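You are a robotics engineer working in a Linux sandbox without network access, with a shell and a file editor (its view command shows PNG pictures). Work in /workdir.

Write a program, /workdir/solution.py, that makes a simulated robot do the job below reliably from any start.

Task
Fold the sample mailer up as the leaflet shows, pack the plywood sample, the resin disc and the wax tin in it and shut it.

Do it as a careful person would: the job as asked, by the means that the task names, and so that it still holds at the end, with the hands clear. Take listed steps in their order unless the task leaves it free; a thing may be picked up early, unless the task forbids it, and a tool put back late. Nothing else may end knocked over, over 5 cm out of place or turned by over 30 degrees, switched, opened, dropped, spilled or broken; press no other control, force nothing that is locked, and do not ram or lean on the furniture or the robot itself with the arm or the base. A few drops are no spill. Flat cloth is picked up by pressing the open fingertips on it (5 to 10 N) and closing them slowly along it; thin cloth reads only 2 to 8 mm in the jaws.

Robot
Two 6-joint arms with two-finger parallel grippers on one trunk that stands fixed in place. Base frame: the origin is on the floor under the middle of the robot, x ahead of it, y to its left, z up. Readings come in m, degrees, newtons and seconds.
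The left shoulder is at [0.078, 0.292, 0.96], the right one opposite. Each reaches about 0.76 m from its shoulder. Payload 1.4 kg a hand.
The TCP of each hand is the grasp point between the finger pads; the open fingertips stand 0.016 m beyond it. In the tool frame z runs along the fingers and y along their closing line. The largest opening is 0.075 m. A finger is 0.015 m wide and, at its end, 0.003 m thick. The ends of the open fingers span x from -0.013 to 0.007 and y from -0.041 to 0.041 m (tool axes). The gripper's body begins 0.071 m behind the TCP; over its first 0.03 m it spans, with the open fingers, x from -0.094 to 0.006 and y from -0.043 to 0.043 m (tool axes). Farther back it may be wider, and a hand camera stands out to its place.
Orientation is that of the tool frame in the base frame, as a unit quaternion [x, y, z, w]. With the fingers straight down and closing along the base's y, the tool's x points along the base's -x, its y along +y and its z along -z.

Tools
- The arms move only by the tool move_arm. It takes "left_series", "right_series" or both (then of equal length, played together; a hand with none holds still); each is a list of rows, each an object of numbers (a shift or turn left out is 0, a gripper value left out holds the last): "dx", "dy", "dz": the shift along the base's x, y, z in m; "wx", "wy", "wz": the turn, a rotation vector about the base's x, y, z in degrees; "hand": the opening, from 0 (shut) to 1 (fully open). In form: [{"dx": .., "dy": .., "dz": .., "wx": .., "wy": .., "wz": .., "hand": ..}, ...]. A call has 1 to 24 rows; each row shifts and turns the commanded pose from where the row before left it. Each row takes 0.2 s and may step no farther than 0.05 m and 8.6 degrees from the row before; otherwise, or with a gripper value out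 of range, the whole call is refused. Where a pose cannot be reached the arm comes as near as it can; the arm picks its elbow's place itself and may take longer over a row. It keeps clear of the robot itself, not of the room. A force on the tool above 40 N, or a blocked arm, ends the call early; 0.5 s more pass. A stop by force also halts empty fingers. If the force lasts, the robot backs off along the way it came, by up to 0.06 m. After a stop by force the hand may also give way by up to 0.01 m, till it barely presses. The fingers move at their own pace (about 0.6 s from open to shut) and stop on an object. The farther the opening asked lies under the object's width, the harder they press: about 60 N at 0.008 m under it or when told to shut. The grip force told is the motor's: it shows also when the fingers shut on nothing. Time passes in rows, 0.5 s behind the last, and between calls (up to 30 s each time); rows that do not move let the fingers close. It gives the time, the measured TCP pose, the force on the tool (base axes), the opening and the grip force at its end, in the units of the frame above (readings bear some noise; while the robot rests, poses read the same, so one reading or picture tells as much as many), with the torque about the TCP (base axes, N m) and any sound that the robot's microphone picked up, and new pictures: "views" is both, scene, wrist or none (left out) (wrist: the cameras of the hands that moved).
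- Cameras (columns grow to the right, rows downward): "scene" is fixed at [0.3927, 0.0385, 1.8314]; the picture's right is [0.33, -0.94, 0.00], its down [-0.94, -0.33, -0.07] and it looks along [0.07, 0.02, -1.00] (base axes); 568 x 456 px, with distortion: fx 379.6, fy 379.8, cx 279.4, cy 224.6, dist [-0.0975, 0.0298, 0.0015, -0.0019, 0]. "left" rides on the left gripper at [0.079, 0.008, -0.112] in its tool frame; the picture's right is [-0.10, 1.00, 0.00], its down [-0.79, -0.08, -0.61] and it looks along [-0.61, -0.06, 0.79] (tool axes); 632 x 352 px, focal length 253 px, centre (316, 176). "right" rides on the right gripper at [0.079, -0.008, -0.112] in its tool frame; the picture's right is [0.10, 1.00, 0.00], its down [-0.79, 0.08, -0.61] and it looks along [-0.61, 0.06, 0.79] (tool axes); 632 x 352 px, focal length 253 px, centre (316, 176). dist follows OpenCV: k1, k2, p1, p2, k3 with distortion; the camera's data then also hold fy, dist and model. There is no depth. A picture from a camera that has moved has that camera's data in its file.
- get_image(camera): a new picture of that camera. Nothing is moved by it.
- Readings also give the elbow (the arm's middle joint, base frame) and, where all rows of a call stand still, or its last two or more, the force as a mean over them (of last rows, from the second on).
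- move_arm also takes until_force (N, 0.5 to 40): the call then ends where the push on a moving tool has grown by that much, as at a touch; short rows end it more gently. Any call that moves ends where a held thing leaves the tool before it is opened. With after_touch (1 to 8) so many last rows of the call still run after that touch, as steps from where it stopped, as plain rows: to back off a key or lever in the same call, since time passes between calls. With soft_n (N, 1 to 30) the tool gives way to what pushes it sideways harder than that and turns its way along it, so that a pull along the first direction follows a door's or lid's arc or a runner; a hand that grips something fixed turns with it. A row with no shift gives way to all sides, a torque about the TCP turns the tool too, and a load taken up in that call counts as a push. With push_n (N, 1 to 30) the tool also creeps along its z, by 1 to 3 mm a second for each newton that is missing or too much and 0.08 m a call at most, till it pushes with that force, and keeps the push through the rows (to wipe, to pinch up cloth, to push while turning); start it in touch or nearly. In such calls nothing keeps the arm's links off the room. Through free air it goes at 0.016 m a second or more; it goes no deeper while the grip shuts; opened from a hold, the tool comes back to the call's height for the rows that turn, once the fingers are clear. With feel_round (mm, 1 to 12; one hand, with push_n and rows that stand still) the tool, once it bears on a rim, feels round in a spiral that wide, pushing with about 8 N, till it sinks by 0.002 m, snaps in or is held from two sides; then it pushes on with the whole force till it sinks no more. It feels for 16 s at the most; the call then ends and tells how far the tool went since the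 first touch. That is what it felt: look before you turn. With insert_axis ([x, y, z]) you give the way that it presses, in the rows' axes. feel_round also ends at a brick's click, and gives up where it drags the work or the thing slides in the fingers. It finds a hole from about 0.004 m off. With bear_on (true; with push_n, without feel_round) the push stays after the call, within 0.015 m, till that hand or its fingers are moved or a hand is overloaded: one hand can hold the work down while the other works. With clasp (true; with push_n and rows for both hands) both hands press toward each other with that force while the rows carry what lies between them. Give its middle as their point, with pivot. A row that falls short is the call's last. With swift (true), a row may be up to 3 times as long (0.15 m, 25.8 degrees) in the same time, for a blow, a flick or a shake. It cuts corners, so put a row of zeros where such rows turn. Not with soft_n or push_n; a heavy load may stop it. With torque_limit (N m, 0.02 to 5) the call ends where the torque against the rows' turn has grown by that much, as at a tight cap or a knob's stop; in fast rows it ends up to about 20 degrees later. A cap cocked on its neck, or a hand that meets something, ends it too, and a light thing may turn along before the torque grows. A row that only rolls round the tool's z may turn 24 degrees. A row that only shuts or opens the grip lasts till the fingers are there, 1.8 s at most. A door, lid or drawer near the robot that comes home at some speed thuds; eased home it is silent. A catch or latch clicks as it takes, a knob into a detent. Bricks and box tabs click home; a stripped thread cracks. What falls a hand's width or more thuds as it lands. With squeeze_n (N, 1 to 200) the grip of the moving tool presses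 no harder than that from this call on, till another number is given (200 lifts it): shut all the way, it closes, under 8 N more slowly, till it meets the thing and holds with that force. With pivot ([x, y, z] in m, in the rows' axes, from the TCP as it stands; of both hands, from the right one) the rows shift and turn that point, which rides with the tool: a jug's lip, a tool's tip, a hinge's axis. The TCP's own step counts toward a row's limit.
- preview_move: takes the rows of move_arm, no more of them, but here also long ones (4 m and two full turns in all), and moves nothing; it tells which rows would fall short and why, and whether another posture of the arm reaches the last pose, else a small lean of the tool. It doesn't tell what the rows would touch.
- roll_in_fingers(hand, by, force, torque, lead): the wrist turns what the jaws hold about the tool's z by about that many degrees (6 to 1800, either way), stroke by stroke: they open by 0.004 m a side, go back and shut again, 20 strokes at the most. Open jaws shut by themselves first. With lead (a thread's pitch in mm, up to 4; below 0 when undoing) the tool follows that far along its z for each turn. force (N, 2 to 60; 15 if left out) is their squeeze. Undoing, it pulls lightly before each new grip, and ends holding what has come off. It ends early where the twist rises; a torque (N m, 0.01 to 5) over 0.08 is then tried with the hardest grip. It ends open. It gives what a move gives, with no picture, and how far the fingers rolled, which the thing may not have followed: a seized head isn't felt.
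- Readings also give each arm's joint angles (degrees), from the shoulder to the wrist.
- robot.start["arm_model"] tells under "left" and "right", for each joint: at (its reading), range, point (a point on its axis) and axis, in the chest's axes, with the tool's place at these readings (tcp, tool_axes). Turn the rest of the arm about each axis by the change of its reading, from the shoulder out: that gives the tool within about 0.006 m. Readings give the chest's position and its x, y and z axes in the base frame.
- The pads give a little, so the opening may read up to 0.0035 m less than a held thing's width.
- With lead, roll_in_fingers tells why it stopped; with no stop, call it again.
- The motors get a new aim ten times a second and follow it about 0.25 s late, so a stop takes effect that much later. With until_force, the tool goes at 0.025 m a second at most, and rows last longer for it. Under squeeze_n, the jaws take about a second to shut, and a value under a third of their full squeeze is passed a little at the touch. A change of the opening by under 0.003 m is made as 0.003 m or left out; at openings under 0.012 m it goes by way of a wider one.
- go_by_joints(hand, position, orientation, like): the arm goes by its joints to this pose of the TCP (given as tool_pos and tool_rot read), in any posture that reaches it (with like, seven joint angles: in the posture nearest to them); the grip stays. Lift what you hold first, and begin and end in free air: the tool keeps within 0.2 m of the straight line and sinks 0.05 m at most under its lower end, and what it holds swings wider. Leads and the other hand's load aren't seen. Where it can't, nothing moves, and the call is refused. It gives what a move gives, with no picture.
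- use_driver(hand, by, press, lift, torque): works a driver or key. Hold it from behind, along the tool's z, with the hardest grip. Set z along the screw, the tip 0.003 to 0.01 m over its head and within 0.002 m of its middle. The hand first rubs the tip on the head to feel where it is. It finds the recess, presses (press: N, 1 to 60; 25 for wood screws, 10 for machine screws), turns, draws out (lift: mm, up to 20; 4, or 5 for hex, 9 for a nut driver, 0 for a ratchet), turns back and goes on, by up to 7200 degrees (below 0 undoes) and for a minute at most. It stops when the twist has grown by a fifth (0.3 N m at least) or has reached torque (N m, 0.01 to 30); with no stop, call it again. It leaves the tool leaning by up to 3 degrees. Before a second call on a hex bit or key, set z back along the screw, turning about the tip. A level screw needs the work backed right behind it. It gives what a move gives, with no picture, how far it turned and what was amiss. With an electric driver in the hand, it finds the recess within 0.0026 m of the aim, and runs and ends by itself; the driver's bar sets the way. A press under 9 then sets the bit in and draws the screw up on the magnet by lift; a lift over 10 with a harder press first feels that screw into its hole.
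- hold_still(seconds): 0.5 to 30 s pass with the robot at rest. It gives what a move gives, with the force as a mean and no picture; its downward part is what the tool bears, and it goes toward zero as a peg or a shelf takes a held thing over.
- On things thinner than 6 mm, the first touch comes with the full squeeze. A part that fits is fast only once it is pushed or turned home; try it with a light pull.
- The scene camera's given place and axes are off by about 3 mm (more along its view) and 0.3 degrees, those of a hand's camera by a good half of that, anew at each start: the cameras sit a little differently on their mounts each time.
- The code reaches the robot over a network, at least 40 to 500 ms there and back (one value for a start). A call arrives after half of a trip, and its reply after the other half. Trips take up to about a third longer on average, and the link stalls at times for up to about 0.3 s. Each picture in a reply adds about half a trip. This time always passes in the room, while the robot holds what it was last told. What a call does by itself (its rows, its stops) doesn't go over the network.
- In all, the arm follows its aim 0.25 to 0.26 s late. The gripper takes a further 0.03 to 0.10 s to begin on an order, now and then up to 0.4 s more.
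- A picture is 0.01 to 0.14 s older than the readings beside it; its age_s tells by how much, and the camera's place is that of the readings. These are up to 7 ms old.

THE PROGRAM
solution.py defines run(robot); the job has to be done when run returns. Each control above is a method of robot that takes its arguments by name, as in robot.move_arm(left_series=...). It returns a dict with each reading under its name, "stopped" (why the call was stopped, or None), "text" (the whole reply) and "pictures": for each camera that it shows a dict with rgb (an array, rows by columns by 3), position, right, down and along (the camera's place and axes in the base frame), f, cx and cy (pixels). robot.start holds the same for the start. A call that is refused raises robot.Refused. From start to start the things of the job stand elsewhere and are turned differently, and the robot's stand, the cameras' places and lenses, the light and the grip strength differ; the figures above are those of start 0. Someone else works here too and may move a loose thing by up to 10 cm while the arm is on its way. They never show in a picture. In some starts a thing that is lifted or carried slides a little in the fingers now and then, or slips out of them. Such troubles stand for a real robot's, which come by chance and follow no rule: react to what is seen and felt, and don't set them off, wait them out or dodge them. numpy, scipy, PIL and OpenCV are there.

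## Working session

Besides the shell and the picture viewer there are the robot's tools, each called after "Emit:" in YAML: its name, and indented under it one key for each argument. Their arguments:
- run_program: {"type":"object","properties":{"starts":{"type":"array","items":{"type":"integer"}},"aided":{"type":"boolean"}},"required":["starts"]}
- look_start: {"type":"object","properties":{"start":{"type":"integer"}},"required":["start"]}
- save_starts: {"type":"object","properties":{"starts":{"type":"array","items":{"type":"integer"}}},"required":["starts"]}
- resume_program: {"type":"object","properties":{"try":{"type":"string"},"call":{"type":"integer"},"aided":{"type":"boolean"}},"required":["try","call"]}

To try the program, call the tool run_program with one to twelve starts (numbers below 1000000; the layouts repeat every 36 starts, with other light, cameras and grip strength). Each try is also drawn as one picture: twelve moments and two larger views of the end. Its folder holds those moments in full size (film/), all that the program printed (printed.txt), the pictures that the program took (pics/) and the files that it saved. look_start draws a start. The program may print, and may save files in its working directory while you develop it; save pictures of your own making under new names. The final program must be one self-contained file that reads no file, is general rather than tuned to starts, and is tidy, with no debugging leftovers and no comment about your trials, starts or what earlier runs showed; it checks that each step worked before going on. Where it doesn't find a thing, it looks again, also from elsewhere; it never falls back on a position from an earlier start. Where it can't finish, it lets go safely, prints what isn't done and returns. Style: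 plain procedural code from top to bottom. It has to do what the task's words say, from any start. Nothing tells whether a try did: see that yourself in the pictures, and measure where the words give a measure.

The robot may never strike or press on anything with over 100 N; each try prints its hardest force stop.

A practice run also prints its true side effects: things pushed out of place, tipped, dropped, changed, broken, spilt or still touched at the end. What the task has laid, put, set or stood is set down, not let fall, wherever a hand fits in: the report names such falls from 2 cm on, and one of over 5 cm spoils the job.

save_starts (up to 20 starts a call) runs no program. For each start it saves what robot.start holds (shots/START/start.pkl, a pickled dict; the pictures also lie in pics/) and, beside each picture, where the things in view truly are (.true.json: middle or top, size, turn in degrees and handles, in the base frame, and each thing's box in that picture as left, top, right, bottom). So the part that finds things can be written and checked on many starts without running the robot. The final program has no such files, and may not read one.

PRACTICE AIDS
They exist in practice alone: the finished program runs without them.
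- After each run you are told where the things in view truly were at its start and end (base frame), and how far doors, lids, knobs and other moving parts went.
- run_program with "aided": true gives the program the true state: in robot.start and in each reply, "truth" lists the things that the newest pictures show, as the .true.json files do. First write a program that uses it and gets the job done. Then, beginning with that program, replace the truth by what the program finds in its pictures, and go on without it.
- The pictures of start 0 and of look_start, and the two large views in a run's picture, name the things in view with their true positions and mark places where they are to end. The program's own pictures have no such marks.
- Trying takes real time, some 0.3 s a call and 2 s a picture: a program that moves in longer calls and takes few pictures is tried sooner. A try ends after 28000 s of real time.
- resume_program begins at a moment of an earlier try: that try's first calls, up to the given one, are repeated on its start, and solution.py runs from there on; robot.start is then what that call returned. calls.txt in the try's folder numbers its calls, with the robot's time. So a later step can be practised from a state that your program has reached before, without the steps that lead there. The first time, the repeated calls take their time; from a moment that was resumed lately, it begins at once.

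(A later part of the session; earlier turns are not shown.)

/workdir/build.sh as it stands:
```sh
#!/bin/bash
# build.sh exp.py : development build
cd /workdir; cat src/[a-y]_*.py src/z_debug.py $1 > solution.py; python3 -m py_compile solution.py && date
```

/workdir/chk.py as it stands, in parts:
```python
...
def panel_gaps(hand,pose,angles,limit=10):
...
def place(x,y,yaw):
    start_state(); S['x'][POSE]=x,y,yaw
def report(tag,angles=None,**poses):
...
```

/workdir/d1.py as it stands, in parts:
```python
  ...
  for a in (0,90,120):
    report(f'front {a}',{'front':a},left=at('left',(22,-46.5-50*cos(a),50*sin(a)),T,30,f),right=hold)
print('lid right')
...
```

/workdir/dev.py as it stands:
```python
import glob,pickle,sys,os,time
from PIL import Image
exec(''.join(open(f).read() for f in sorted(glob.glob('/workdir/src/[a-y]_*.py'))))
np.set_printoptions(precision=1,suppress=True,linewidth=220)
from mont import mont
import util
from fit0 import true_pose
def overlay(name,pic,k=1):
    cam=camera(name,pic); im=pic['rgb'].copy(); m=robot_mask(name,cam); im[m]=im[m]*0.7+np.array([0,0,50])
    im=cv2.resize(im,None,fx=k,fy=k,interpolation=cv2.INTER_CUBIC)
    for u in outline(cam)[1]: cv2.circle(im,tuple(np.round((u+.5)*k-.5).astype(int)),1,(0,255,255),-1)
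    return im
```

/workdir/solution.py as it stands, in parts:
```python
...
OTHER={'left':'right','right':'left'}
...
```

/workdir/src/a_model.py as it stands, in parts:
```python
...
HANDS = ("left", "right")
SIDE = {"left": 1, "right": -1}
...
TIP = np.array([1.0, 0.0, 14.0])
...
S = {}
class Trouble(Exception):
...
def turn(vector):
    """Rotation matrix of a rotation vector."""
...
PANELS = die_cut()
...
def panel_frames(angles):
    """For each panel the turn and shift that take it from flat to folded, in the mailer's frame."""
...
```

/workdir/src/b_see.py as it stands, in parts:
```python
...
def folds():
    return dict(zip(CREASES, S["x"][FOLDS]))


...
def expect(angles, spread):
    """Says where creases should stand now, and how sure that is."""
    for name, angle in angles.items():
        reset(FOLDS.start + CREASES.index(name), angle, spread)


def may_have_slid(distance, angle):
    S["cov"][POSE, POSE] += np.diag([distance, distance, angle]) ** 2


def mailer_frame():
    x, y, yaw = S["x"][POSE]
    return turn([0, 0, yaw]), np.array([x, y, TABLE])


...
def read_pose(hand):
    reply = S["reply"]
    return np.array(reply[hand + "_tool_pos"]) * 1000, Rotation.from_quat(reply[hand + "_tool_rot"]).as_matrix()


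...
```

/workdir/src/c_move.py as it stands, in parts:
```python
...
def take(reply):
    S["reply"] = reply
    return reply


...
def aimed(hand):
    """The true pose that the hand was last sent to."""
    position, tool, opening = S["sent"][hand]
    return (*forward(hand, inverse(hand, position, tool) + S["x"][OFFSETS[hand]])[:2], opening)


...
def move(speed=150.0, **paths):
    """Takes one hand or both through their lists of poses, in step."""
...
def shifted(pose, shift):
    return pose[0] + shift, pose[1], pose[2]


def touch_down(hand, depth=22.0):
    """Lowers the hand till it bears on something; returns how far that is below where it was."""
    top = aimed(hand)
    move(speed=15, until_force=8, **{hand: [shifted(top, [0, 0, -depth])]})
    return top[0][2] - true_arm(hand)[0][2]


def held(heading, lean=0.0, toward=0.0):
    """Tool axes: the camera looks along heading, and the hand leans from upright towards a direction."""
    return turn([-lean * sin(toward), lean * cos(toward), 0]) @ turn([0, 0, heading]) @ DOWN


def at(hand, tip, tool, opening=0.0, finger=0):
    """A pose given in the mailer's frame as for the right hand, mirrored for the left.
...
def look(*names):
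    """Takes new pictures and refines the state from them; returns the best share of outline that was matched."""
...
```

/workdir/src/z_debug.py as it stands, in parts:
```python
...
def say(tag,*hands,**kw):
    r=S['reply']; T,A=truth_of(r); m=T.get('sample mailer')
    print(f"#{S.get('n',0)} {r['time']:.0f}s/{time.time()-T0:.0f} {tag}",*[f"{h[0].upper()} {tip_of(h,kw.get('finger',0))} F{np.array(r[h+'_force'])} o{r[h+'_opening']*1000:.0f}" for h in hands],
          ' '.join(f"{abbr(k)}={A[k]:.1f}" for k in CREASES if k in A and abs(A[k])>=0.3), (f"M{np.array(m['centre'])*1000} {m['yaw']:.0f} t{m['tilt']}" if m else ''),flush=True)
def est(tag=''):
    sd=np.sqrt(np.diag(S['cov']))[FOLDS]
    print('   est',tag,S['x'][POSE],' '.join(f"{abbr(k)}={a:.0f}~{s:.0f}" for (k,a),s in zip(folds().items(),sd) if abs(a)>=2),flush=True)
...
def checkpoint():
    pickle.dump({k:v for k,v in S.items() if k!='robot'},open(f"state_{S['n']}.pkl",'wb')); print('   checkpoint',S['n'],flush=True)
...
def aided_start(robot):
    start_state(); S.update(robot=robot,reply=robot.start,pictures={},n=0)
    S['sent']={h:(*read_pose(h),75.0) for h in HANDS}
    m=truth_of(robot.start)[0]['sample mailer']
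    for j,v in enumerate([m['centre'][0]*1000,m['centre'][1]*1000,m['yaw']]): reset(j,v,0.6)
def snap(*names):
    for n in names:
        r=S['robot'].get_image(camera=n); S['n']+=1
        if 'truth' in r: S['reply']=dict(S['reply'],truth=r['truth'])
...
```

```bash
cd /workdir && sed -n '/^def bear/,$p' runs/024_start15/solution.py && cut -c1-200 runs/024_start15/printed.txt | tail -32; python3 - <<'E'
import pickle
M=pickle.load(open('runs/026_start15/moves.pkl','rb'))
print(M[1][2]['text'][:1500])
E
```

```text
def bear(hand,n=14):
    take(S['robot'].move_arm(**{hand+'_series':[{}]*5},push_n=n,bear_on=True)); S['sent'][hand]=(*read_pose(hand),S['sent'][hand][2]); say('bear',hand)
def trial(hand,crease,L,y,top,names):
    T=held(90,16,-72) if L<60 else held(90,5,0); P=lambda r,z:at(hand,(crease+r,y,z),T,60,-1)
    move(**{hand:[P(L+6,30)]}); look(hand)
    for push in (8,12,16,21):
        move(**{hand:[P(L+5,9)]}); z0=9-touch_down(hand)
        move(speed=40,**{hand:[P(L+5,z0),P(L-push,z0)]}); say(f'push {push} z0={z0:.1f}',hand,finger=-1)
        move(speed=250,**{hand:[P((L-push)*cos(a)-a*L/1500,z0+(L-push/2)*sin(a)) for a in np.arange(1,top/ (36 if L<60 else 16)+.5)*(36 if L<60 else 16)]}); say('up',hand,finger=-1)
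        move(speed=100,**{hand:[P(L+8,L*sin(top))]}); say('free',hand,finger=-1)
        A=truth_of(S['reply'])[1]
        if sum(A.get(hand+' '+n,0) for n in names)>7: break
    sync(); move(**{hand:[P(L+8,90)]})
def experiment(robot):
    aided_start(robot); S['edge']=190
    H=held(120,24,-45); T=held(90,16,-72)
    move(left=[at('left',(140,150,110),T,60)],right=[at('right',(60,80,130),H,50)]); look('left','right')
    move(left=[at('left',(120,160,60),T,60)],right=[at('right',(35,112,30),H,0)]); look('left','right')
    move(right=[at('right',(30,112,8),H,0)]); bear('right')
    trial('left',87,48.5,160,36,['wing'])
    move(right=[at('right',(30,112,30),H,0),at('right',(0,0,30),H,0),at('right',(-20,0,8),H,0)]); bear('right')
    trial('left',98.2,120.8,0,32,['outer','top','inner'])
    checkpoint()
#8 8s/14 bear R [ 28.8 110.4   2.9] F[-4.  -3.3 13.5] o0  M[394.  75. 742.] -89 t0
#13 13s/26 push 8 z0=2.6 L [130.7 160.4   2.8] F[-5.6  2.7  0.3] o60 RBE=0.3 M[394.  75. 742.] -89 t0
#14 14s/28 up L [120.3 159.7  26.7] F[-6.   2.  -0.5] o60 LW=1.3 RBE=0.3 M[394.  75. 742.] -89 t0
#15 15s/30 free L [143.3 159.7  26.5] F[-6.7  1.3  1.4] o60 LW=1.3 RBE=0.3 M[394.  75. 742.] -89 t0
#18 19s/39 push 12 z0=2.3 L [130.5 159.9   2.4] F[-3.9  3.7  1.6] o60 LW=1.2 RBE=0.3 M[394.  75. 742.] -89 t0
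#19 20s/41 up L [126.1 159.5  24.3] F[ 0.8  3.1 -1.9] o60 lid=1.9 LW=24.1 RBE=0.3 M[394.  75. 742.] -89 t0
#20 21s/43 free L [145.4 159.4  26. ] F[ 0.4 -0.9 -1.6] o60 lid=1.2 LW=5.9 RBE=0.3 M[394.  75. 742.] -89 t0
#23 25s/54 push 16 z0=2.6 L [129.2 159.4   2.8] F[-6.2  4.5  1.2] o60 lid=0.4 LW=7.4 RBE=0.3 M[394.  75. 742.] -89 t0
#24 26s/56 up L [122.7 159.8  23. ] F[-7.6  5.5  0.3] o60 lid=0.4 LW=31.9 RBE=0.3 M[394.  75. 742.] -89 t0
#25 27s/58 free L [142.3 158.   24. ] F[ 9.  -1.7 -0.9] o60 lid=1.2 LW=11.5 RBE=0.3 M[394.  75. 742.] -89 t0
#28 32s/68 bear R [-18.7   0.6   4.3] F[-5.7 -8.  16.4] o0 front=0.4 lid=0.5 LW=11.5 RBE=0.3 M[395.  77. 741.] -89 t0
#33 38s/83 push 8 z0=3.0 L [215.9  -0.6   3. ] F[-3.2  0.4  1.7] o60 front=0.4 lid=0.5 RBE=0.3 M[395.  77. 741.] -89 t0
#34 39s/86 up L [196.7  -1.9  62.5] F[-0.6  0.3 -2.8] o60 front=0.4 lid=0.5 RBE=0.3 M[395.  77. 741.] -89 t0
#35 40s/88 free L [230.3  -0.5  62.6] F[ 4.2  0.8 -1.5] o60 front=0.4 lid=0.5 RBE=0.3 M[395.  77. 741.] -89 t0
#38 45s/99 push 12 z0=-0.5 L [220.3   0.8   0.2] F[-2.8  6.8  0.2] o60 front=0.4 lid=0.5 RBE=0.3 M[395.  77. 741.] -89 t0
#39 46s/101 up L [194.6   0.4  58.2] F[ 0.4  0.  -1.9] o60 front=0.4 lid=0.5 LO=1.3 LT=-1.2 LI=-1.3 RBE=0.3 M[395.  77. 741.] -89 t0
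#40 47s/104 free L [227.6   0.5  62.9] F[ 2.4  0.2 -1.1] o60 front=0.4 lid=0.5 LO=1.3 LT=-1.2 LI=-1.3 RBE=0.3 M[395.  77. 741.] -89 t0
#43 52s/114 push 16 z0=0.4 L [219.6   1.1   0.8] F[0.3 7.8 5.5] o60 front=0.4 lid=0.5 LI=0.9 RBE=0.3 M[395.  78. 741.] -89 t0
#44 53s/118 up L [198.2   1.3  60.3] F[3.1 2.8 0.3] o60 front=0.4 lid=0.5 LO=10.6 LT=24.1 LI=15.0 RBE=0.3 M[395.  78. 741.] -89 t0
#45 54s/121 free L [227.9   1.7  62.7] F[ 0.1  0.1 -1.8] o60 front=0.4 lid=0.5 LT=6.0 LI=-1.6 RBE=0.3 M[395.  78. 741.] -89 t0
#48 59s/132 push 21 z0=-0.1 L [219.   -0.4   3.2] F[-2.7  8.3  3.2] o61 front=0.4 lid=0.5 LT=7.3 LI=0.6 RBE=0.3 M[395.  78. 741.] -89 t0
#49 60s/135 up L [189.2   0.   58.6] F[ 2.4  3.1 -0.7] o60 front=0.4 lid=0.5 LO=6.5 LT=39.7 LI=14.7 RBE=0.3 M[395.  78. 741.] -89 t0
#50 61s/137 free L [224.3   0.2  63.7] F[ 1.9 -0.8 -1.1] o60 front=0.4 lid=0.5 LT=15.5 RBE=0.3 M[395.  78. 741.] -89 t0
   checkpoint 51
time: 65.8
left_tool_pos: [0.3939, 0.2737, 0.8471]
left_tool_rot: [0.02, 0.999, -0.037, 0.007]
left_force: [0.4, -0.3, -1.1]
left_mean force: [0.4, -0.23, -1.1]
left_moment: [0.04, -0.01, 0.01]
left_opening: 0.0601
left_grip_force: 0.0
left_joint angles: [2.4, 28.4, 0.0, 99.8, 50.9, 85.8, 0.0]
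left_elbow: [0.205, 0.2939, 1.192]
right_tool_pos: [0.5019, 0.0338, 0.7552]
right_tool_rot: [-0.235, 0.953, 0.103, 0.165]
right_force: [-5.9, -5.6, 15.1]
right_mean force: [-7.94, -6.53, 13.18]
right_still pressing with: 14
right_moment: [-0.05, -0.02, 0.03]
right_opening: 0.0
right_grip_force: 44.0
right_joint angles: [35.2, 66.5, 0.0, 53.7, 37.8, 86.1, 8.4]
right_elbow: [0.2742, -0.149, 1.0648]
right joints allow a turn about the tool's z of: [110.0, -130.0]
chest position: [-0.0003, -0.0001, 0.9599]
chest axes: [[1.0, 0.0, 0.0003], [0.0, 1.0, 0.0001], [-0.0003, -0.0001, 1.0]]
```

```bash
cd /workdir && mv src/e_slide.py slide_draft.py && cat >> src/c_move.py <<'E'


def go(hand, *poses, speed=150.0, **options):
    return move(speed, **{hand: list(poses)}, **options)


def finger_skin(opening):
    """Points on the surface of both fingers, in the tool frame."""
    z = np.arange(14, -60, -1.5)
    back, thick = (np.interp(-z, (-14, 12, 60), values) for values in ((-5, -25.6, -60), (2.3, 6.4, 24)))
    return np.vstack([np.c_[back + (7 - back) * a, s * (opening / 2 + thick * b), z]
                      for a in (0, 0.33, 0.67, 1) for b in (0, 1) for s in (1, -1)])


def against(hand, panel, spot, angles, tool, gap=0.0, opening=0.0, finger=0):
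    """The pose in which a finger just touches a panel's outer face, its tip opposite a spot of the flat blank.

    As in at(), everything is given as for the right hand and the right end of the box."""
    r, shift = panel_frames(angles)[panel]
    tip = np.array([*spot, 0.0])
    skin = tip + (finger_skin(opening) - TIP - [0, finger * opening / 2, 0]) @ (r.T @ tool).T
    corners = cv2.convexHull(PANELS[panel][3][:, :2].astype(np.float32))[:, 0]
    runs, offsets = np.roll(corners, -1, 0) - corners, skin[:, None, :2] - corners
    inside = (runs[:, 0] * offsets[..., 1] - runs[:, 1] * offsets[..., 0] >= 0).all(1)
    if finger:
        inside &= finger * finger_skin(opening)[:, 1] >= 0
    tip[2] -= skin[inside, 2].max(initial=0.0) + gap
    return at(hand, r @ tip + shift, tool, opening, finger)


def hold(hand, spot, tool, force=16):
    """Presses the card down at a spot, and keeps pressing while the other hand works."""
    go(hand, at(hand, (*spot, 70), tool), at(hand, (*spot, 9), tool))
    take(S["robot"].move_arm(**{hand + "_series": [{}] * 5}, push_n=force, bear_on=True, insert_axis=[0, 0, -1]))


def let_go(hand, rise=45.0):
    go(hand, shifted(aimed(hand), [0, 0, rise]))
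    S["sent"][hand] = (*read_pose(hand), S["sent"][hand][2])
E
cat > k3.py <<'E'
exec(open('chk.py').read())
def tipm(hand,pose,finger=0):
    r,o=mailer_frame(); s=-SIDE[hand]
    return r.T@(pose[0]+pose[1]@(TIP+[0,s*finger*pose[2]/2,0])-o)*[s,1,1]
def mir(A): return {k.replace('right','left'):v for k,v in A.items()}
for xc in (325,425):
    place(xc,0,-90); print('== xc',xc)
    T=held(90,42,-25)
    report('under',{},left=at('left',(118,165,4),T),right=at('right',(205,0,3),held(90,10,0)))
    for a in (10,35,65):
        p=against('left','right wing',(118,165),{'front':0,'back':a*0},T)
        # front lift: rotate about the front crease
        R=turn([a,0,0]); tip=R@(np.array([118,165,-20])-[0,-46.5,0])+[0,-46.5,0]
        report(f'front {a}',None,left=at('left',tip,T),right=at('right',(-20,-60,3),held(165,12,-45)))
    for a in (15,40,80):
        A={'back':a,'front':38}
        p=against('left','right wing',(118,165),A,T)
        report(f'back {a} {tipm("left",p)}',A,left=p,right=at('right',(0,28,3),held(165,24,-55)))
    for a in (42,70,100,125,150):
        A={'back':a,'front':38}
        p=against('left','flap',(-30,228),A,held(180,15,20))
        report(f'over {a} {tipm("left",p)}',A,left=p,right=at('right',(148,25,3),held(100,28,-10)))
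    for a in (35,60,90,120,155):
        A={'back':85,'front':a}
        p=against('left','front',(24,-92),A,held(30,22,0))
        report(f'front {a} {tipm("left",p)}',A,left=p,right=at('right',(22,20,3),held(30,25,-25)))
E
python3 k3.py
```

```text
== xc 325
under: L m54(j5) {'left wing/finger': -1} R m51(j3) {'right inner/finger': 0} hands 311 body-body
front 10: L m54(j5) R m65(j4) hands 109 cam-body
front 35: L m55(j5) R m65(j4) hands 110 cam-body
front 65: L m56(j5) R m65(j4) hands 88 finger-body
back 15 [118.  173.4 -14.3]: L m54(j5) table20body {'left wing/finger': 1} R m63(j3) {'bottom/finger': -1} hands 121 body-body
back 40 [118.  160.4  49.9]: L m54(j5) {'left wing/finger': 1} R m63(j3) {'bottom/finger': -1} hands 104 body-body
back 80 [118.   80.2 115.7]: L m55(j3) {'left wing/finger': 1} R m63(j3) {'bottom/finger': -1, 'lid/body': 6} hands 62 finger-body
over 42 [-30.  202.4  99.5]: L m-2(j3) {'flap/finger': 0} R m51(j3) {'right outer/finger': -1, 'right top/finger': 4, 'right inner/finger': 10} hands 107 body-body
over 70 [-30.  119.4 167.9]: L m-6(j4) {'flap/finger': 0} R m51(j3) {'right wing/body': 2, 'right outer/finger': -1, 'right top/finger': 4, 'right inner/finger': 10} hands 95 body-wrist
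over 100 [-30.   18.8 180.7]: L m16(j4) {'flap/finger': 0} R m51(j3) {'right wing/body': 9, 'right outer/finger': -1, 'right top/finger': 4, 'right inner/finger': 10} hands 89 body-wrist
over 125 [-30.  -54.4 152.2]: L m31(j4) {'flap/finger': 0} R m51(j3) {'right outer/finger': -1, 'right top/finger': 4, 'right inner/finger': 10} hands 89 body-wrist
over 150 [ -30.  -108.9   95.1]: L m47(j4) chest54body {'flap/finger': 0} R m51(j3) {'right outer/finger': -1, 'right top/finger': 4, 'right inner/finger': 10} hands 111 body-body
front 35 [  24.  -126.1  -33.1]: L m9(j6) chest9cam table6body {'front/finger': -1, 'front/body': -1, 'front/motor': 9, 'left front ear/finger': -1, 'left front ear/body': -1} R m24(j6) {'bottom/finger': -1, 'back/finger': -1, 'back/body': 10, 'lid/finger': -1, 'lid/body': -1, 'lid/motor': 6, 'right back ear/finger': -1, 'right back ear/body': 7, 'right wing/finger': -1, 'right wing/body': -1, 'right wing/motor': -1, 'right wing/wrist': 7} hands 69 body-cam
front 60 [  24.  -108.9   17.8]: L m12(j6) chest26cam {'front/finger': 0, 'left front ear/finger': 6} R m24(j6) {'bottom/finger': -1, 'back/finger': -1, 'back/body': 10, 'lid/finger': -1, 'lid/body': -1, 'lid/motor': 6, 'right back ear/finger': -1, 'right back ear/body': 7, 'right wing/finger': -1, 'right wing/body': -1, 'right wing/motor': -1, 'right wing/wrist': 7} hands 37 body-cam
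front 90 [ 24.  -62.4  46.8]: L m18(j6) {'front/finger': 0} R m24(j6) {'bottom/finger': -1, 'back/finger': -1, 'back/body': 10, 'lid/finger': -1, 'lid/body': -1, 'lid/motor': 6, 'right back ear/finger': -1, 'right back ear/body': 7, 'right wing/finger': -1, 'right wing/body': -1, 'right wing/motor': -1, 'right wing/wrist': 7} hands 33 body-cam
front 120 [ 24.  -30.4  44.6]: L m22(j6) {'front/finger': 1, 'left wing/body': -1} R m24(j6) {'bottom/finger': -1, 'front/finger': 7, 'front/body': 6, 'back/finger': -1, 'back/body': 10, 'lid/finger': -1, 'lid/body': -1, 'lid/motor': 6, 'right front ear/body': 8, 'right back ear/finger': -1, 'right back ear/body': 7, 'right wing/finger': -1, 'right wing/body': -1, 'right wing/motor': -1, 'right wing/wrist': 7} hands 28 cam-cam
front 155 [24.  -7.3 24.9]: L m24(j6) {'front/finger': 0, 'lid/finger': 8, 'lid/body': -1, 'left wing/finger': -1, 'left wing/body': -1, 'left wing/motor': 4} R m24(j6) {'bottom/finger': -1, 'front/finger': 2, 'back/finger': -1, 'back/body': 10, 'lid/finger': -1, 'lid/body': -1, 'lid/motor': 6, 'right back ear/finger': -1, 'right back ear/body': 7, 'right wing/finger': -1, 'right wing/body': -1, 'right wing/motor': -1, 'right wing/wrist': 7} hands 6 cam-cam
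== xc 425
under: L m44(j3) {'left wing/finger': -1} R m50(j4) {'right inner/finger': 0} hands 311 body-body
front 10: L m44(j3) R m57(j4) hands 109 cam-body
front 35: L m53(j3) R m57(j4) hands 110 cam-body
front 65: L m52(j4) R m57(j4) hands 88 finger-body
back 15 [118.  173.4 -14.3]: L m39(j3) table20body {'left wing/finger': 1} R m69(j2) {'bottom/finger': -1} hands 121 body-body
back 40 [118.  160.4  49.9]: L m46(j3) {'left wing/finger': 1} R m69(j2) {'bottom/finger': -1} hands 104 body-body
back 80 [118.   80.2 115.7]: L m54(j5) {'left wing/finger': 1} R m69(j2) {'bottom/finger': -1, 'lid/body': 6} hands 62 finger-body
over 42 [-30.  202.4  99.5]: L m-2(j3) {'flap/finger': 0} R m60(j4) {'right outer/finger': -1, 'right top/finger': 4, 'right inner/finger': 10} hands 107 body-body
over 70 [-30.  119.4 167.9]: L m-4(j4) {'flap/finger': 0} R m60(j4) {'right wing/body': 2, 'right outer/finger': -1, 'right top/finger': 4, 'right inner/finger': 10} hands 93 body-wrist
over 100 [-30.   18.8 180.7]: L m-7(j4) {'flap/finger': 0} R m60(j4) {'right wing/body': 9, 'right outer/finger': -1, 'right top/finger': 4, 'right inner/finger': 10} hands 88 body-wrist
over 125 [-30.  -54.4 152.2]: L m18(j4) {'flap/finger': 0} R m60(j4) {'right outer/finger': -1, 'right top/finger': 4, 'right inner/finger': 10} hands 88 body-wrist
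over 150 [ -30.  -108.9   95.1]: L m37(j4) {'flap/finger': 0} R m60(j4) {'right outer/finger': -1, 'right top/finger': 4, 'right inner/finger': 10} hands 111 body-body
front 35 [  24.  -126.1  -33.1]: L m23(j6) table6body {'front/finger': -1, 'front/body': -1, 'front/motor': 9, 'left front ear/finger': -1, 'left front ear/body': -1} R m31(j6) {'bottom/finger': -1, 'back/finger': -1, 'back/body': 10, 'lid/finger': -1, 'lid/body': -1, 'lid/motor': 6, 'right back ear/finger': -1, 'right back ear/body': 7, 'right wing/finger': -1, 'right wing/body': -1, 'right wing/motor': -1, 'right wing/wrist': 7} hands 69 body-cam
front 60 [  24.  -108.9   17.8]: L m24(j6) {'front/finger': 0, 'left front ear/finger': 6} R m31(j6) {'bottom/finger': -1, 'back/finger': -1, 'back/body': 10, 'lid/finger': -1, 'lid/body': -1, 'lid/motor': 6, 'right back ear/finger': -1, 'right back ear/body': 7, 'right wing/finger': -1, 'right wing/body': -1, 'right wing/motor': -1, 'right wing/wrist': 7} hands 37 body-cam
front 90 [ 24.  -62.4  46.8]: L m28(j6) {'front/finger': 0} R m31(j6) {'bottom/finger': -1, 'back/finger': -1, 'back/body': 10, 'lid/finger': -1, 'lid/body': -1, 'lid/motor': 6, 'right back ear/finger': -1, 'right back ear/body': 7, 'right wing/finger': -1, 'right wing/body': -1, 'right wing/motor': -1, 'right wing/wrist': 7} hands 33 body-cam
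front 120 [ 24.  -30.4  44.6]: L m31(j6) {'front/finger': 1, 'left wing/body': -1} R m31(j6) {'bottom/finger': -1, 'front/finger': 7, 'front/body': 6, 'back/finger': -1, 'back/body': 10, 'lid/finger': -1, 'lid/body': -1, 'lid/motor': 6, 'right front ear/body': 8, 'right back ear/finger': -1, 'right back ear/body': 7, 'right wing/finger': -1, 'right wing/body': -1, 'right wing/motor': -1, 'right wing/wrist': 7} hands 28 cam-cam
front 155 [24.  -7.3 24.9]: L m32(j6) {'front/finger': 0, 'lid/finger': 8, 'lid/body': -1, 'left wing/finger': -1, 'left wing/body': -1, 'left wing/motor': 4} R m31(j6) {'bottom/finger': -1, 'front/finger': 2, 'back/finger': -1, 'back/body': 10, 'lid/finger': -1, 'lid/body': -1, 'lid/motor': 6, 'right back ear/finger': -1, 'right back ear/body': 7, 'right wing/finger': -1, 'right wing/body': -1, 'right wing/motor': -1, 'right wing/wrist': 7} hands 6 cam-cam
```

```bash
cd /workdir && python3 - <<'E'
s=open('src/c_move.py').read()
a=s.index('def against('); b=s.index('def hold(')
s=s[:a]+'''def against(hand, panel, spot, angles, tool, gap=0.0, opening=0.0, finger=0, level=False):
    """The pose in which a finger just touches a panel's outer face, its tip opposite a spot of the flat blank.

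    As in at(), all is given as for the right hand. With level, the finger is not put lower than the spot."""
    r, shift = panel_frames(angles)[panel]
    away = -r[:, 2]
    if level and away[2] < 0:
        away = away * [1, 1, 0] / np.hypot(*away[:2])
    skin, ray = finger_skin(opening), r.T @ away
    skin = [*spot, 0] + (skin[finger * skin[:, 1] >= 0] - TIP - [0, finger * opening / 2, 0]) @ (r.T @ tool).T
    backs = -skin[:, 2] / ray[2]
    corners = cv2.convexHull(PANELS[panel][3][:, :2].astype(np.float32))[:, 0]
    runs, offsets = np.roll(corners, -1, 0) - corners, (skin + backs[:, None] * ray)[:, None, :2] - corners
    inside = (runs[:, 0] * offsets[..., 1] - runs[:, 1] * offsets[..., 0] >= 0).all(1)
    return at(hand, r @ [*spot, 0] + shift + away * (backs[inside].max(initial=0) + gap), tool, opening, finger)


'''+s[b:]
open('src/c_move.py','w').write(s)
s=open('chk.py').read()
s+='''
def tipm(hand,pose,finger=0):
    r,o=mailer_frame(); s=-SIDE[hand]
    return r.T@(pose[0]+pose[1]@(TIP+[0,s*finger*pose[2]/2,0])-o)*[s,1,1]
def mir(A): return {k.replace('right','LL').replace('left','right').replace('LL','left'):v for k,v in A.items()}
'''
open('chk.py','w').write(s)
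E
cat > k3.py <<'E'
exec(open('chk.py').read())
for xc in (325,425):
    place(xc,0,-90); print('== xc',xc)
    T=held(90,50,-15); sp=(68,213)
    report('under',None,left=at('left',(*sp,4),T),right=at('right',(205,0,3),held(90,10,0)))
    for a in (10,35,65):
        R=turn([a,0,0]); tip=R@(np.array([*sp,-20])-[0,-46.5,0])+[0,-46.5,0]
        report(f'front {a}',None,left=at('left',tip,T),right=at('right',(-10,-59,3),held(175,16,-40)))
    H=at('right',(45,20,3),held(180,34,-15))
    for a in (10,40,75):
        A={'back':a,'front':38}
        p=against('left','flap',sp,A,T)
        report(f'back {a} {tipm("left",p)}',A,left=p,right=H)
    for a in (30,60,90,120,152):
        A={'back':42,'front':a}
        p=against('left','front',(45,-91),A,held(180,33,0),level=True)
        report(f'front {a} {tipm("left",p)}',A,left=p,right=H)
    for a in (35,70,100,125,146):
        A={'back':a,'front':87}
        p=against('left','flap',sp,A,T)
        report(f'over {a} {tipm("left",p)}',A,left=p,right=at('right',(150,25,3),held(90,30,-5)))
E
python3 k3.py
```

```text
== xc 325
under: L m44(j5) table24body R m51(j3) hands 281 finger-body
front 10: L m44(j5) R m59(j3) hands 140 cam-body
front 35: L m45(j5) R m59(j3) hands 129 cam-body
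front 65: L m46(j5) R m59(j3) hands 122 cam-wrist
back 10 [ 68. 214.  10.]: L m44(j5) {'flap/finger': 0} R m44(j3) {'bottom/finger': -1} hands 180 cam-body
back 40 [ 68.  188.   91.7]: L m45(j5) {'flap/finger': 1} R m44(j3) {'bottom/finger': -1} hands 161 finger-body
back 75 [ 68.  105.4 157.9]: L m46(j5) {'flap/finger': 1} R m44(j3) {'bottom/finger': -1} hands 99 finger-body
front 30 [  45.  -100.    22.4]: L m28(j3) chest55body {'front/finger': 0} R m44(j3) {'bottom/finger': -1} hands 35 body-body
front 60 [ 45.  -80.9  39.2]: L m33(j3) {'front/finger': 0} R m44(j3) {'bottom/finger': -1} hands 41 body-body
front 90 [ 45.  -52.9  45.8]: L m39(j3) {'front/finger': 0} R m44(j3) {'bottom/finger': -1} hands 39 finger-body
front 120 [ 45.  -28.5  42.3]: L m43(j3) {'front/finger': 0} R m44(j3) {'bottom/finger': -1, 'front/finger': 7, 'right front ear/finger': 10} hands 39 finger-body
front 152 [45.  -9.7 26.8]: L m47(j3) {'front/finger': 0} R m44(j3) {'bottom/finger': -1, 'front/finger': 1} hands 31 body-body
over 35 [ 68.  195.5  78.8]: L m45(j5) {'flap/finger': 1} R m53(j3) {'right outer/finger': -1, 'right top/finger': 3, 'right inner/finger': 8} hands 234 finger-body
over 70 [ 68.  119.9 151.8]: L m46(j5) {'flap/finger': 1} R m53(j3) {'right outer/finger': -1, 'right top/finger': 3, 'right inner/finger': 8} hands 226 finger-body
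over 100 [ 68.   26.3 166.8]: L m48(j5) {'flap/finger': 1} R m53(j3) {'right outer/finger': -1, 'right top/finger': 3, 'right inner/finger': 8} hands 230 finger-body
over 125 [ 68.  -42.8 142. ]: L m30(j3) chest40cam {'flap/finger': 1} R m53(j3) {'right outer/finger': -1, 'right top/finger': 3, 'right inner/finger': 8} hands 231 finger-body
over 146 [ 68.  -87.7 100.1]: L m16(j3) chest-12cam {'flap/finger': 1} R m53(j3) {'right outer/finger': -1, 'right top/finger': 3, 'right inner/finger': 8} hands 241 finger-body
== xc 425
under: L m-2(j3) table24body R m50(j4) hands 281 finger-body
front 10: L m-2(j3) R m66(j4) hands 140 cam-body
front 35: L m-1(j3) R m66(j4) hands 129 cam-body
front 65: L m43(j4) R m66(j4) hands 122 cam-wrist
back 10 [ 68. 214.  10.]: L m-2(j3) {'flap/finger': 0} R m62(j6) {'bottom/finger': -1} hands 180 cam-body
back 40 [ 68.  188.   91.7]: L m-2(j3) {'flap/finger': 1} R m62(j6) {'bottom/finger': -1} hands 161 finger-body
back 75 [ 68.  105.4 157.9]: L m45(j5) {'flap/finger': 1} R m62(j6) {'bottom/finger': -1} hands 99 finger-body
front 30 [  45.  -100.    22.4]: L m49(j3) {'front/finger': 0} R m62(j6) {'bottom/finger': -1} hands 35 body-body
front 60 [ 45.  -80.9  39.2]: L m54(j3) {'front/finger': 0} R m62(j6) {'bottom/finger': -1} hands 41 body-body
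front 90 [ 45.  -52.9  45.8]: L m60(j5) {'front/finger': 0} R m62(j6) {'bottom/finger': -1} hands 39 finger-body
front 120 [ 45.  -28.5  42.3]: L m60(j5) {'front/finger': 0} R m62(j6) {'bottom/finger': -1, 'front/finger': 7, 'right front ear/finger': 10} hands 39 finger-body
front 152 [45.  -9.7 26.8]: L m59(j5) {'front/finger': 0} R m62(j6) {'bottom/finger': -1, 'front/finger': 1} hands 31 body-body
over 35 [ 68.  195.5  78.8]: L m-2(j3) {'flap/finger': 1} R m57(j4) {'right outer/finger': -1, 'right top/finger': 3, 'right inner/finger': 8} hands 234 finger-body
over 70 [ 68.  119.9 151.8]: L m44(j5) {'flap/finger': 1} R m57(j4) {'right outer/finger': -1, 'right top/finger': 3, 'right inner/finger': 8} hands 226 finger-body
over 100 [ 68.   26.3 166.8]: L m46(j5) {'flap/finger': 1} R m57(j4) {'right outer/finger': -1, 'right top/finger': 3, 'right inner/finger': 8} hands 230 finger-body
over 125 [ 68.  -42.8 142. ]: L m47(j5) {'flap/finger': 1} R m57(j4) {'right outer/finger': -1, 'right top/finger': 3, 'right inner/finger': 8} hands 231 finger-body
over 146 [ 68.  -87.7 100.1]: L m39(j3) {'flap/finger': 1} R m57(j4) {'right outer/finger': -1, 'right top/finger': 3, 'right inner/finger': 8} hands 241 finger-body
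```

```bash
cd /workdir && cat > k3.py <<'E'
exec(open('chk.py').read())
def T(a): return held(*[np.interp(a,[0,40,75,110,146],v) for v in ([55,55,85,130,170],[50,50,48,42,35],[-35,-33,-10,10,20])])
for xc in (325,435):
    place(xc,0,-90); print('== xc',xc)
    sp=(68,213)
    report('under',None,left=at('left',(*sp,4),T(0)),right=at('right',(205,0,3),held(90,10,0)))
    for a in (10,35,65):
        R=turn([a,0,0]); tip=R@(np.array([*sp,-20])-[0,-46.5,0])+[0,-46.5,0]
        report(f'front {a}',None,left=at('left',tip,T(a)),right=at('right',(-10,-59,3),held(175,16,-40)))
    for a in (10,25,40,55,70,100,125,146):
        A={'back':a,'front':87}
        p=against('left','flap',sp,A,T(a))
        report(f'over {a} {tipm("left",p)}',A,left=p)
E
python3 k3.py
```

```text
== xc 325
under: L m57(j5) table24body R m51(j3) hands 268 cam-body
front 10: L m56(j5) R m59(j3) hands 94 cam-body
front 35: L m56(j5) R m59(j3) hands 97 cam-body
front 65: L m48(j5) R m59(j3) hands 111 cam-wrist
over 10 [ 68.  216.   -1.1]: L m56(j5) table18body {'lid/finger': 3, 'flap/finger': 2, 'left wing/finger': 1, 'left wing/body': 4} 
over 25 [ 68.  211.5  41.4]: L m56(j5) {'lid/finger': 8, 'flap/finger': 2} 
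over 40 [ 68.  194.3  84.2]: L m55(j5) {'flap/finger': 1} 
over 55 [ 68.  161.7 123.9]: L m50(j5) {'flap/finger': 1} 
over 70 [ 68.  119.  152.1]: L m46(j5) {'flap/finger': 1} 
over 100 [ 68.   25.1 166.6]: L m46(j5) {'flap/finger': 1} 
over 125 [ 68.  -43.6 141.4]: L m48(j4) {'flap/finger': 1} 
over 146 [ 68.  -88.6  98.7]: L m45(j3) {'flap/finger': 1} 
== xc 435
under: L m36(j3) table24body R m48(j4) hands 268 cam-body
front 10: L m36(j3) R m65(j4) hands 94 cam-body
front 35: L m50(j3) R m65(j4) hands 97 cam-body
front 65: L m43(j4) R m65(j4) hands 110 cam-wrist
over 10 [ 68.  216.   -1.1]: L m33(j3) table18body {'lid/finger': 3, 'flap/finger': 2, 'left wing/finger': 1, 'left wing/body': 4} 
over 25 [ 68.  211.5  41.4]: L m36(j3) {'lid/finger': 8, 'flap/finger': 2} 
over 40 [ 68.  194.3  84.2]: L m45(j3) {'flap/finger': 1} 
over 55 [ 68.  161.7 123.9]: L m41(j3) {'flap/finger': 1} 
over 70 [ 68.  119.  152.1]: L m40(j3) {'flap/finger': 1} 
over 100 [ 68.   25.1 166.6]: L m29(j4) {'flap/finger': 1} 
over 125 [ 68.  -43.6 141.4]: L m33(j4) {'flap/finger': 1} 
over 146 [ 68.  -88.6  98.7]: L m43(j4) {'flap/finger': 1} 
```

```bash
cd /workdir && cat > k3.py <<'E'
exec(open('chk.py').read())
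for xc in (420,435):
  place(xc,0,-90); print('== xc',xc)
  for h,l,t in ((65,50,-25),(65,56,-25),(50,48,-25),(35,44,-25),(70,50,-20),(50,48,-20),(-115,50,-25),(-100,50,-15),(200,40,-25),(155,45,-25)):
    p=at('left',(69,217,5),held(h,l,t))
    report(f'{h,l,t}',None,left=p); print('     ',panel_gaps('left',at('left',(69,217,-18),held(h,l,t)),{}))
E
python3 k3.py
```

```text
== xc 420
(65, 50, -25): L m20(j3) table25body 
      {'lid/finger': 7, 'flap/finger': -1}
(65, 56, -25): L m29(j3) table15body 
      {'lid/finger': 6, 'flap/finger': 1, 'left wing/finger': 9}
(50, 48, -25): L m21(j3) table11body 
      {'lid/finger': 5, 'flap/finger': -1, 'left wing/finger': 9}
(35, 44, -25): L m21(j3) table6body 
      {'lid/finger': 4, 'flap/finger': -1, 'left wing/finger': 9}
(70, 50, -20): L m-2(j3) table25body 
      {'lid/finger': 8, 'flap/finger': -1}
(50, 48, -20): L m-2(j3) table6body 
      {'lid/finger': 7, 'flap/finger': -1}
(-115, 50, -25): L m-10(j6) table25body 
      {'lid/finger': -1, 'flap/finger': -1, 'left back ear/body': 0, 'left wing/finger': -1, 'left wing/body': 4}
(-100, 50, -15): L m-28(j6) table19body 
      {'lid/finger': -1, 'flap/finger': -1, 'left wing/finger': -1, 'left wing/body': 9}
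(200, 40, -25): L m33(j6) 
      {'lid/finger': 5, 'flap/finger': -1, 'left wing/finger': 9}
(155, 45, -25): L m30(j3) table24cam 
      {'lid/finger': 4, 'flap/finger': -1, 'left wing/finger': 9}
== xc 435
(65, 50, -25): L m-2(j3) table25body 
      {'lid/finger': 7, 'flap/finger': -1}
(65, 56, -25): L m13(j3) table15body 
      {'lid/finger': 6, 'flap/finger': 1, 'left wing/finger': 9}
(50, 48, -25): L m-2(j3) table11body 
      {'lid/finger': 5, 'flap/finger': -1, 'left wing/finger': 9}
(35, 44, -25): L m-2(j3) table6body 
      {'lid/finger': 4, 'flap/finger': -1, 'left wing/finger': 9}
(70, 50, -20): L m-2(j3) table25body 
      {'lid/finger': 8, 'flap/finger': -1}
(50, 48, -20): L m-2(j3) table6body 
      {'lid/finger': 7, 'flap/finger': -1}
(-115, 50, -25): L m-10(j6) table25body 
      {'lid/finger': -1, 'flap/finger': -1, 'left back ear/body': 0, 'left wing/finger': -1, 'left wing/body': 4}
(-100, 50, -15): L m-29(j6) table19body 
      {'lid/finger': -1, 'flap/finger': -1, 'left wing/finger': -1, 'left wing/body': 9}
(200, 40, -25): L m33(j3) 
      {'lid/finger': 5, 'flap/finger': -1, 'left wing/finger': 9}
(155, 45, -25): L m15(j3) table24cam 
      {'lid/finger': 4, 'flap/finger': -1, 'left wing/finger': 9}
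```

```bash
cd /workdir
cat > src/f_fold.py <<'E'


# ---------------------------------------------------------------- folding

def wait(seconds):
    take(S["robot"].hold_still(seconds=seconds))


def raise_end(hand):
    """Gets the tip of one end of the flat blank to stand off the table, by a push on its edge and a quick lift."""
    def pad(x, z):
        return at(hand, (x, 0, z), held(90, 5, 0), 60, -1)

    go(hand, pad(227, 45))
    look(hand)
    for push in (19, 22, 25, 25):
        go(hand, pad(226, 9))
        level = 9 - touch_down(hand)
        go(hand, pad(225, level), pad(219 - push, level), speed=40)
        say(f'push {push} level {level:.1f}', hand, finger=-1)
        go(hand, pad(215 - push, 30), pad(184, 56), pad(176, 62), speed=250)
        wait(1.5)
        say('up', hand, finger=-1)
        go(hand, pad(200, 56), pad(232, 45))
        expect({hand + " top": 15}, 12)
        expect({hand + " inner": 0, hand + " outer": 0}, 2)
        may_have_slid(1.5, 0.7)
        look(hand)
        say('free', hand, finger=-1); est()
        if folds()[hand + " top"] + folds()[hand + " inner"] > 14:
            return
    raise Trouble("an end of the blank did not come up")


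def lid_tool(angle):
    return held(*[np.interp(angle, [0, 40, 75, 110, 146], values) for values in
                  ([65, 62, 85, 130, 170], [52, 52, 48, 42, 35], [-25, -27, -10, 10, 20])])
E
cat > exp.py <<'E'


def experiment(robot):
    aided_start(robot)
    H=held(120,24,-45); T=held(90,5,0)
    move(left=[at('left',(200,0,110),T,60)],right=[at('right',(200,0,110),T,60)]); look('left','right')
    for hand in HANDS:
        o=OTHER[hand]
        go(o,at(o,(-20,0,90),H)); hold(o,(-20,0),H); say('hold',o)
        raise_end(hand)
        let_go(o); say('let go',o); go(o,at(o,(150,0,110),H)); go(hand,at(hand,(200,0,110),T,0))
    checkpoint()
    a,b='right','left'
    T=held(90,10,0)
    move(left=[at(b,(110,200,110),lid_tool(0))],right=[at(a,(205,0,45),T)])
    go(b,at(b,(100,212,6),lid_tool(0))); say('wait',b)
    go(a,at(a,(207,0,3),T),speed=40); say('seesaw',a); snap('scene'); say('seesaw',a)
    go(b,at(b,(68,217,6),lid_tool(0)),speed=60); say('under',b)
    go(a,at(a,(207,0,40),T),speed=40); snap('scene'); say('landed',b)
    checkpoint()
    H=held(175,16,-40); go(a,at(a,(150,-50,90),H)); hold(a,(-10,-59),H,20); say('hold',a)
    def lifted(angle):
        return at(b,turn([angle,0,0])@np.array([68,263.5,-12])+[0,-46.5,0],lid_tool(angle))
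    for angs in ((10,20,30),(40,50,60,68)):
        go(b,*map(lifted,angs)); snap('scene'); say(f'lift {angs[-1]}',a,b)
    wait(4); go(b,*map(lifted,(60,50,40,30,20,10,5))); snap('scene'); say('down',a,b)
    let_go(a); say('free',a,b)
    checkpoint()
E
./build.sh exp.py
```

```text
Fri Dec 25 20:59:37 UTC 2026
```

Emit:
run_program:
  starts: [15]
  aided: true

```text
start 15: the program crashed; ended at 2 s after 3 calls; force stops 0; side effects: none; picture: runs/027_start15/film.png
truly, at the start (base frame, m): sample mailer middle [0.393, 0.075, 0.741], turned -89.0 degrees; plywood sample middle [0.452, -0.227, 0.749], turned -45.0 degrees; sample mailer inside top [0.397, 0.075, 0.743], turned -89.0 degrees; resin disc middle [0.531, -0.104, 0.748], turned 92.0 degrees; wax tin middle [0.273, 0.337, 0.749], turned 83.0 degrees; sample mailer right front ear middle [0.32, -0.041, 0.741], turned to -0.0 degrees (shut 90.0, open 0.0); sample mailer left front ear middle [0.318, 0.189, 0.741], turned to -0.0 degrees (shut 90.0, open 0.0); sample mailer left outer wall middle [0.392, 0.202, 0.741], turned to -0.0 degrees (shut 90.0, open 0.0); sample mailer right outer wall middle [0.394, -0.053, 0.741], turned to -0.0 degrees (shut 90.0, open 0.0); sample mailer right wall top middle [0.395, -0.085, 0.741], turned to -0.0 degrees (shut 90.0, open 0.0); sample mailer left wall top middle [0.392, 0.235, 0.741], turned to -0.0 degrees (shut 90.0, open 0.0); sample mailer right inner wall middle [0.395, -0.116, 0.741], turned to -0.0 degrees (shut 90.0, open 0.0); sample mailer front wall middle [0.318, 0.074, 0.741], turned to 0.0 degrees (shut 90.0, open 0.0); sample mailer left inner wall middle [0.391, 0.266, 0.741], turned to -0.0 degrees (shut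 90.0, open 0.0); sample mailer left back ear middle [0.466, 0.191, 0.741], turned to 0.0 degrees (shut 90.0, open 0.0); sample mailer back wall middle [0.469, 0.076, 0.741], turned to -0.0 degrees (shut 90.0, open 0.0)
truly, at the end (base frame, m): sample mailer middle [0.393, 0.075, 0.741], turned -89.0 degrees; plywood sample middle [0.452, -0.227, 0.749], turned -45.0 degrees; sample mailer inside top [0.397, 0.075, 0.743], turned -89.0 degrees; resin disc middle [0.531, -0.104, 0.748], turned 92.0 degrees; wax tin middle [0.273, 0.337, 0.749], turned 83.0 degrees; sample mailer right inner wall middle [0.395, -0.116, 0.741], turned to -0.0 degrees (shut 90.0, open 0.0); sample mailer left inner wall middle [0.391, 0.266, 0.741], turned to -0.0 degrees (shut 90.0, open 0.0); sample mailer right wall top middle [0.395, -0.085, 0.741], turned to -0.0 degrees (shut 90.0, open 0.0); sample mailer left wall top middle [0.392, 0.235, 0.741], turned to -0.0 degrees (shut 90.0, open 0.0); sample mailer right outer wall middle [0.394, -0.053, 0.741], turned to -0.0 degrees (shut 90.0, open 0.0); sample mailer left outer wall middle [0.392, 0.202, 0.741], turned to -0.0 degrees (shut 90.0, open 0.0); sample mailer right back ear middle [0.468, -0.039, 0.741], turned to 0.0 degrees (shut 90.0, open 0.0); sample mailer right front ear middle [0.32, -0.041, 0.741], turned to -0.0 degrees (shut 90.0, open 0.0); sample mailer left front ear middle [0.318, 0.189, 0.741], turned to -0.0 degrees (shut 90.0, open 0.0); sample mailer left back ear middle [0.466, 0.191, 0.741], turned to 0.0 degrees (shut 90.0, open 0.0); sample mailer right lid wing middle [0.543, -0.032, 0.741], turned to 0.0 degrees (shut 90.0, open 0.0)
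truly, parts that move: sample mailer right front ear turns from 90 (shut) to 0 (open) degrees: -0 at the start, -0 to -0 on the way, -0 at the end; sample mailer left front ear turns from 90 (shut) to 0 (open) degrees: -0 at the start, -0 to -0 on the way, -0 at the end; sample mailer left outer wall turns from 90 (shut) to 0 (open) degrees: -0 at the start, -0 to -0 on the way, -0 at the end; sample mailer right outer wall turns from 90 (shut) to 0 (open) degrees: -0 at the start, -0 to -0 on the way, -0 at the end; sample mailer right wall top turns from 90 (shut) to 0 (open) degrees: -0 at the start, -0 to -0 on the way, -0 at the end; sample mailer left wall top turns from 90 (shut) to 0 (open) degrees: -0 at the start, -0 to -0 on the way, -0 at the end; sample mailer right inner wall turns from 90 (shut) to 0 (open) degrees: -0 at the start, -0 to -0 on the way, -0 at the end; sample mailer front wall turns from 90 (shut) to 0 (open) degrees: 0 at the start, 0 to 0 on the way, 0 at the end
Traceback (most recent call last):
  File "solution.py", line 697, in run
    try: experiment(robot)
         ~~~~~~~~~~^^^^^^^
  File "solution.py", line 712, in experiment
    o=OTHER[hand]
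      ^^^^^
NameError: name 'OTHER' is not defined
```

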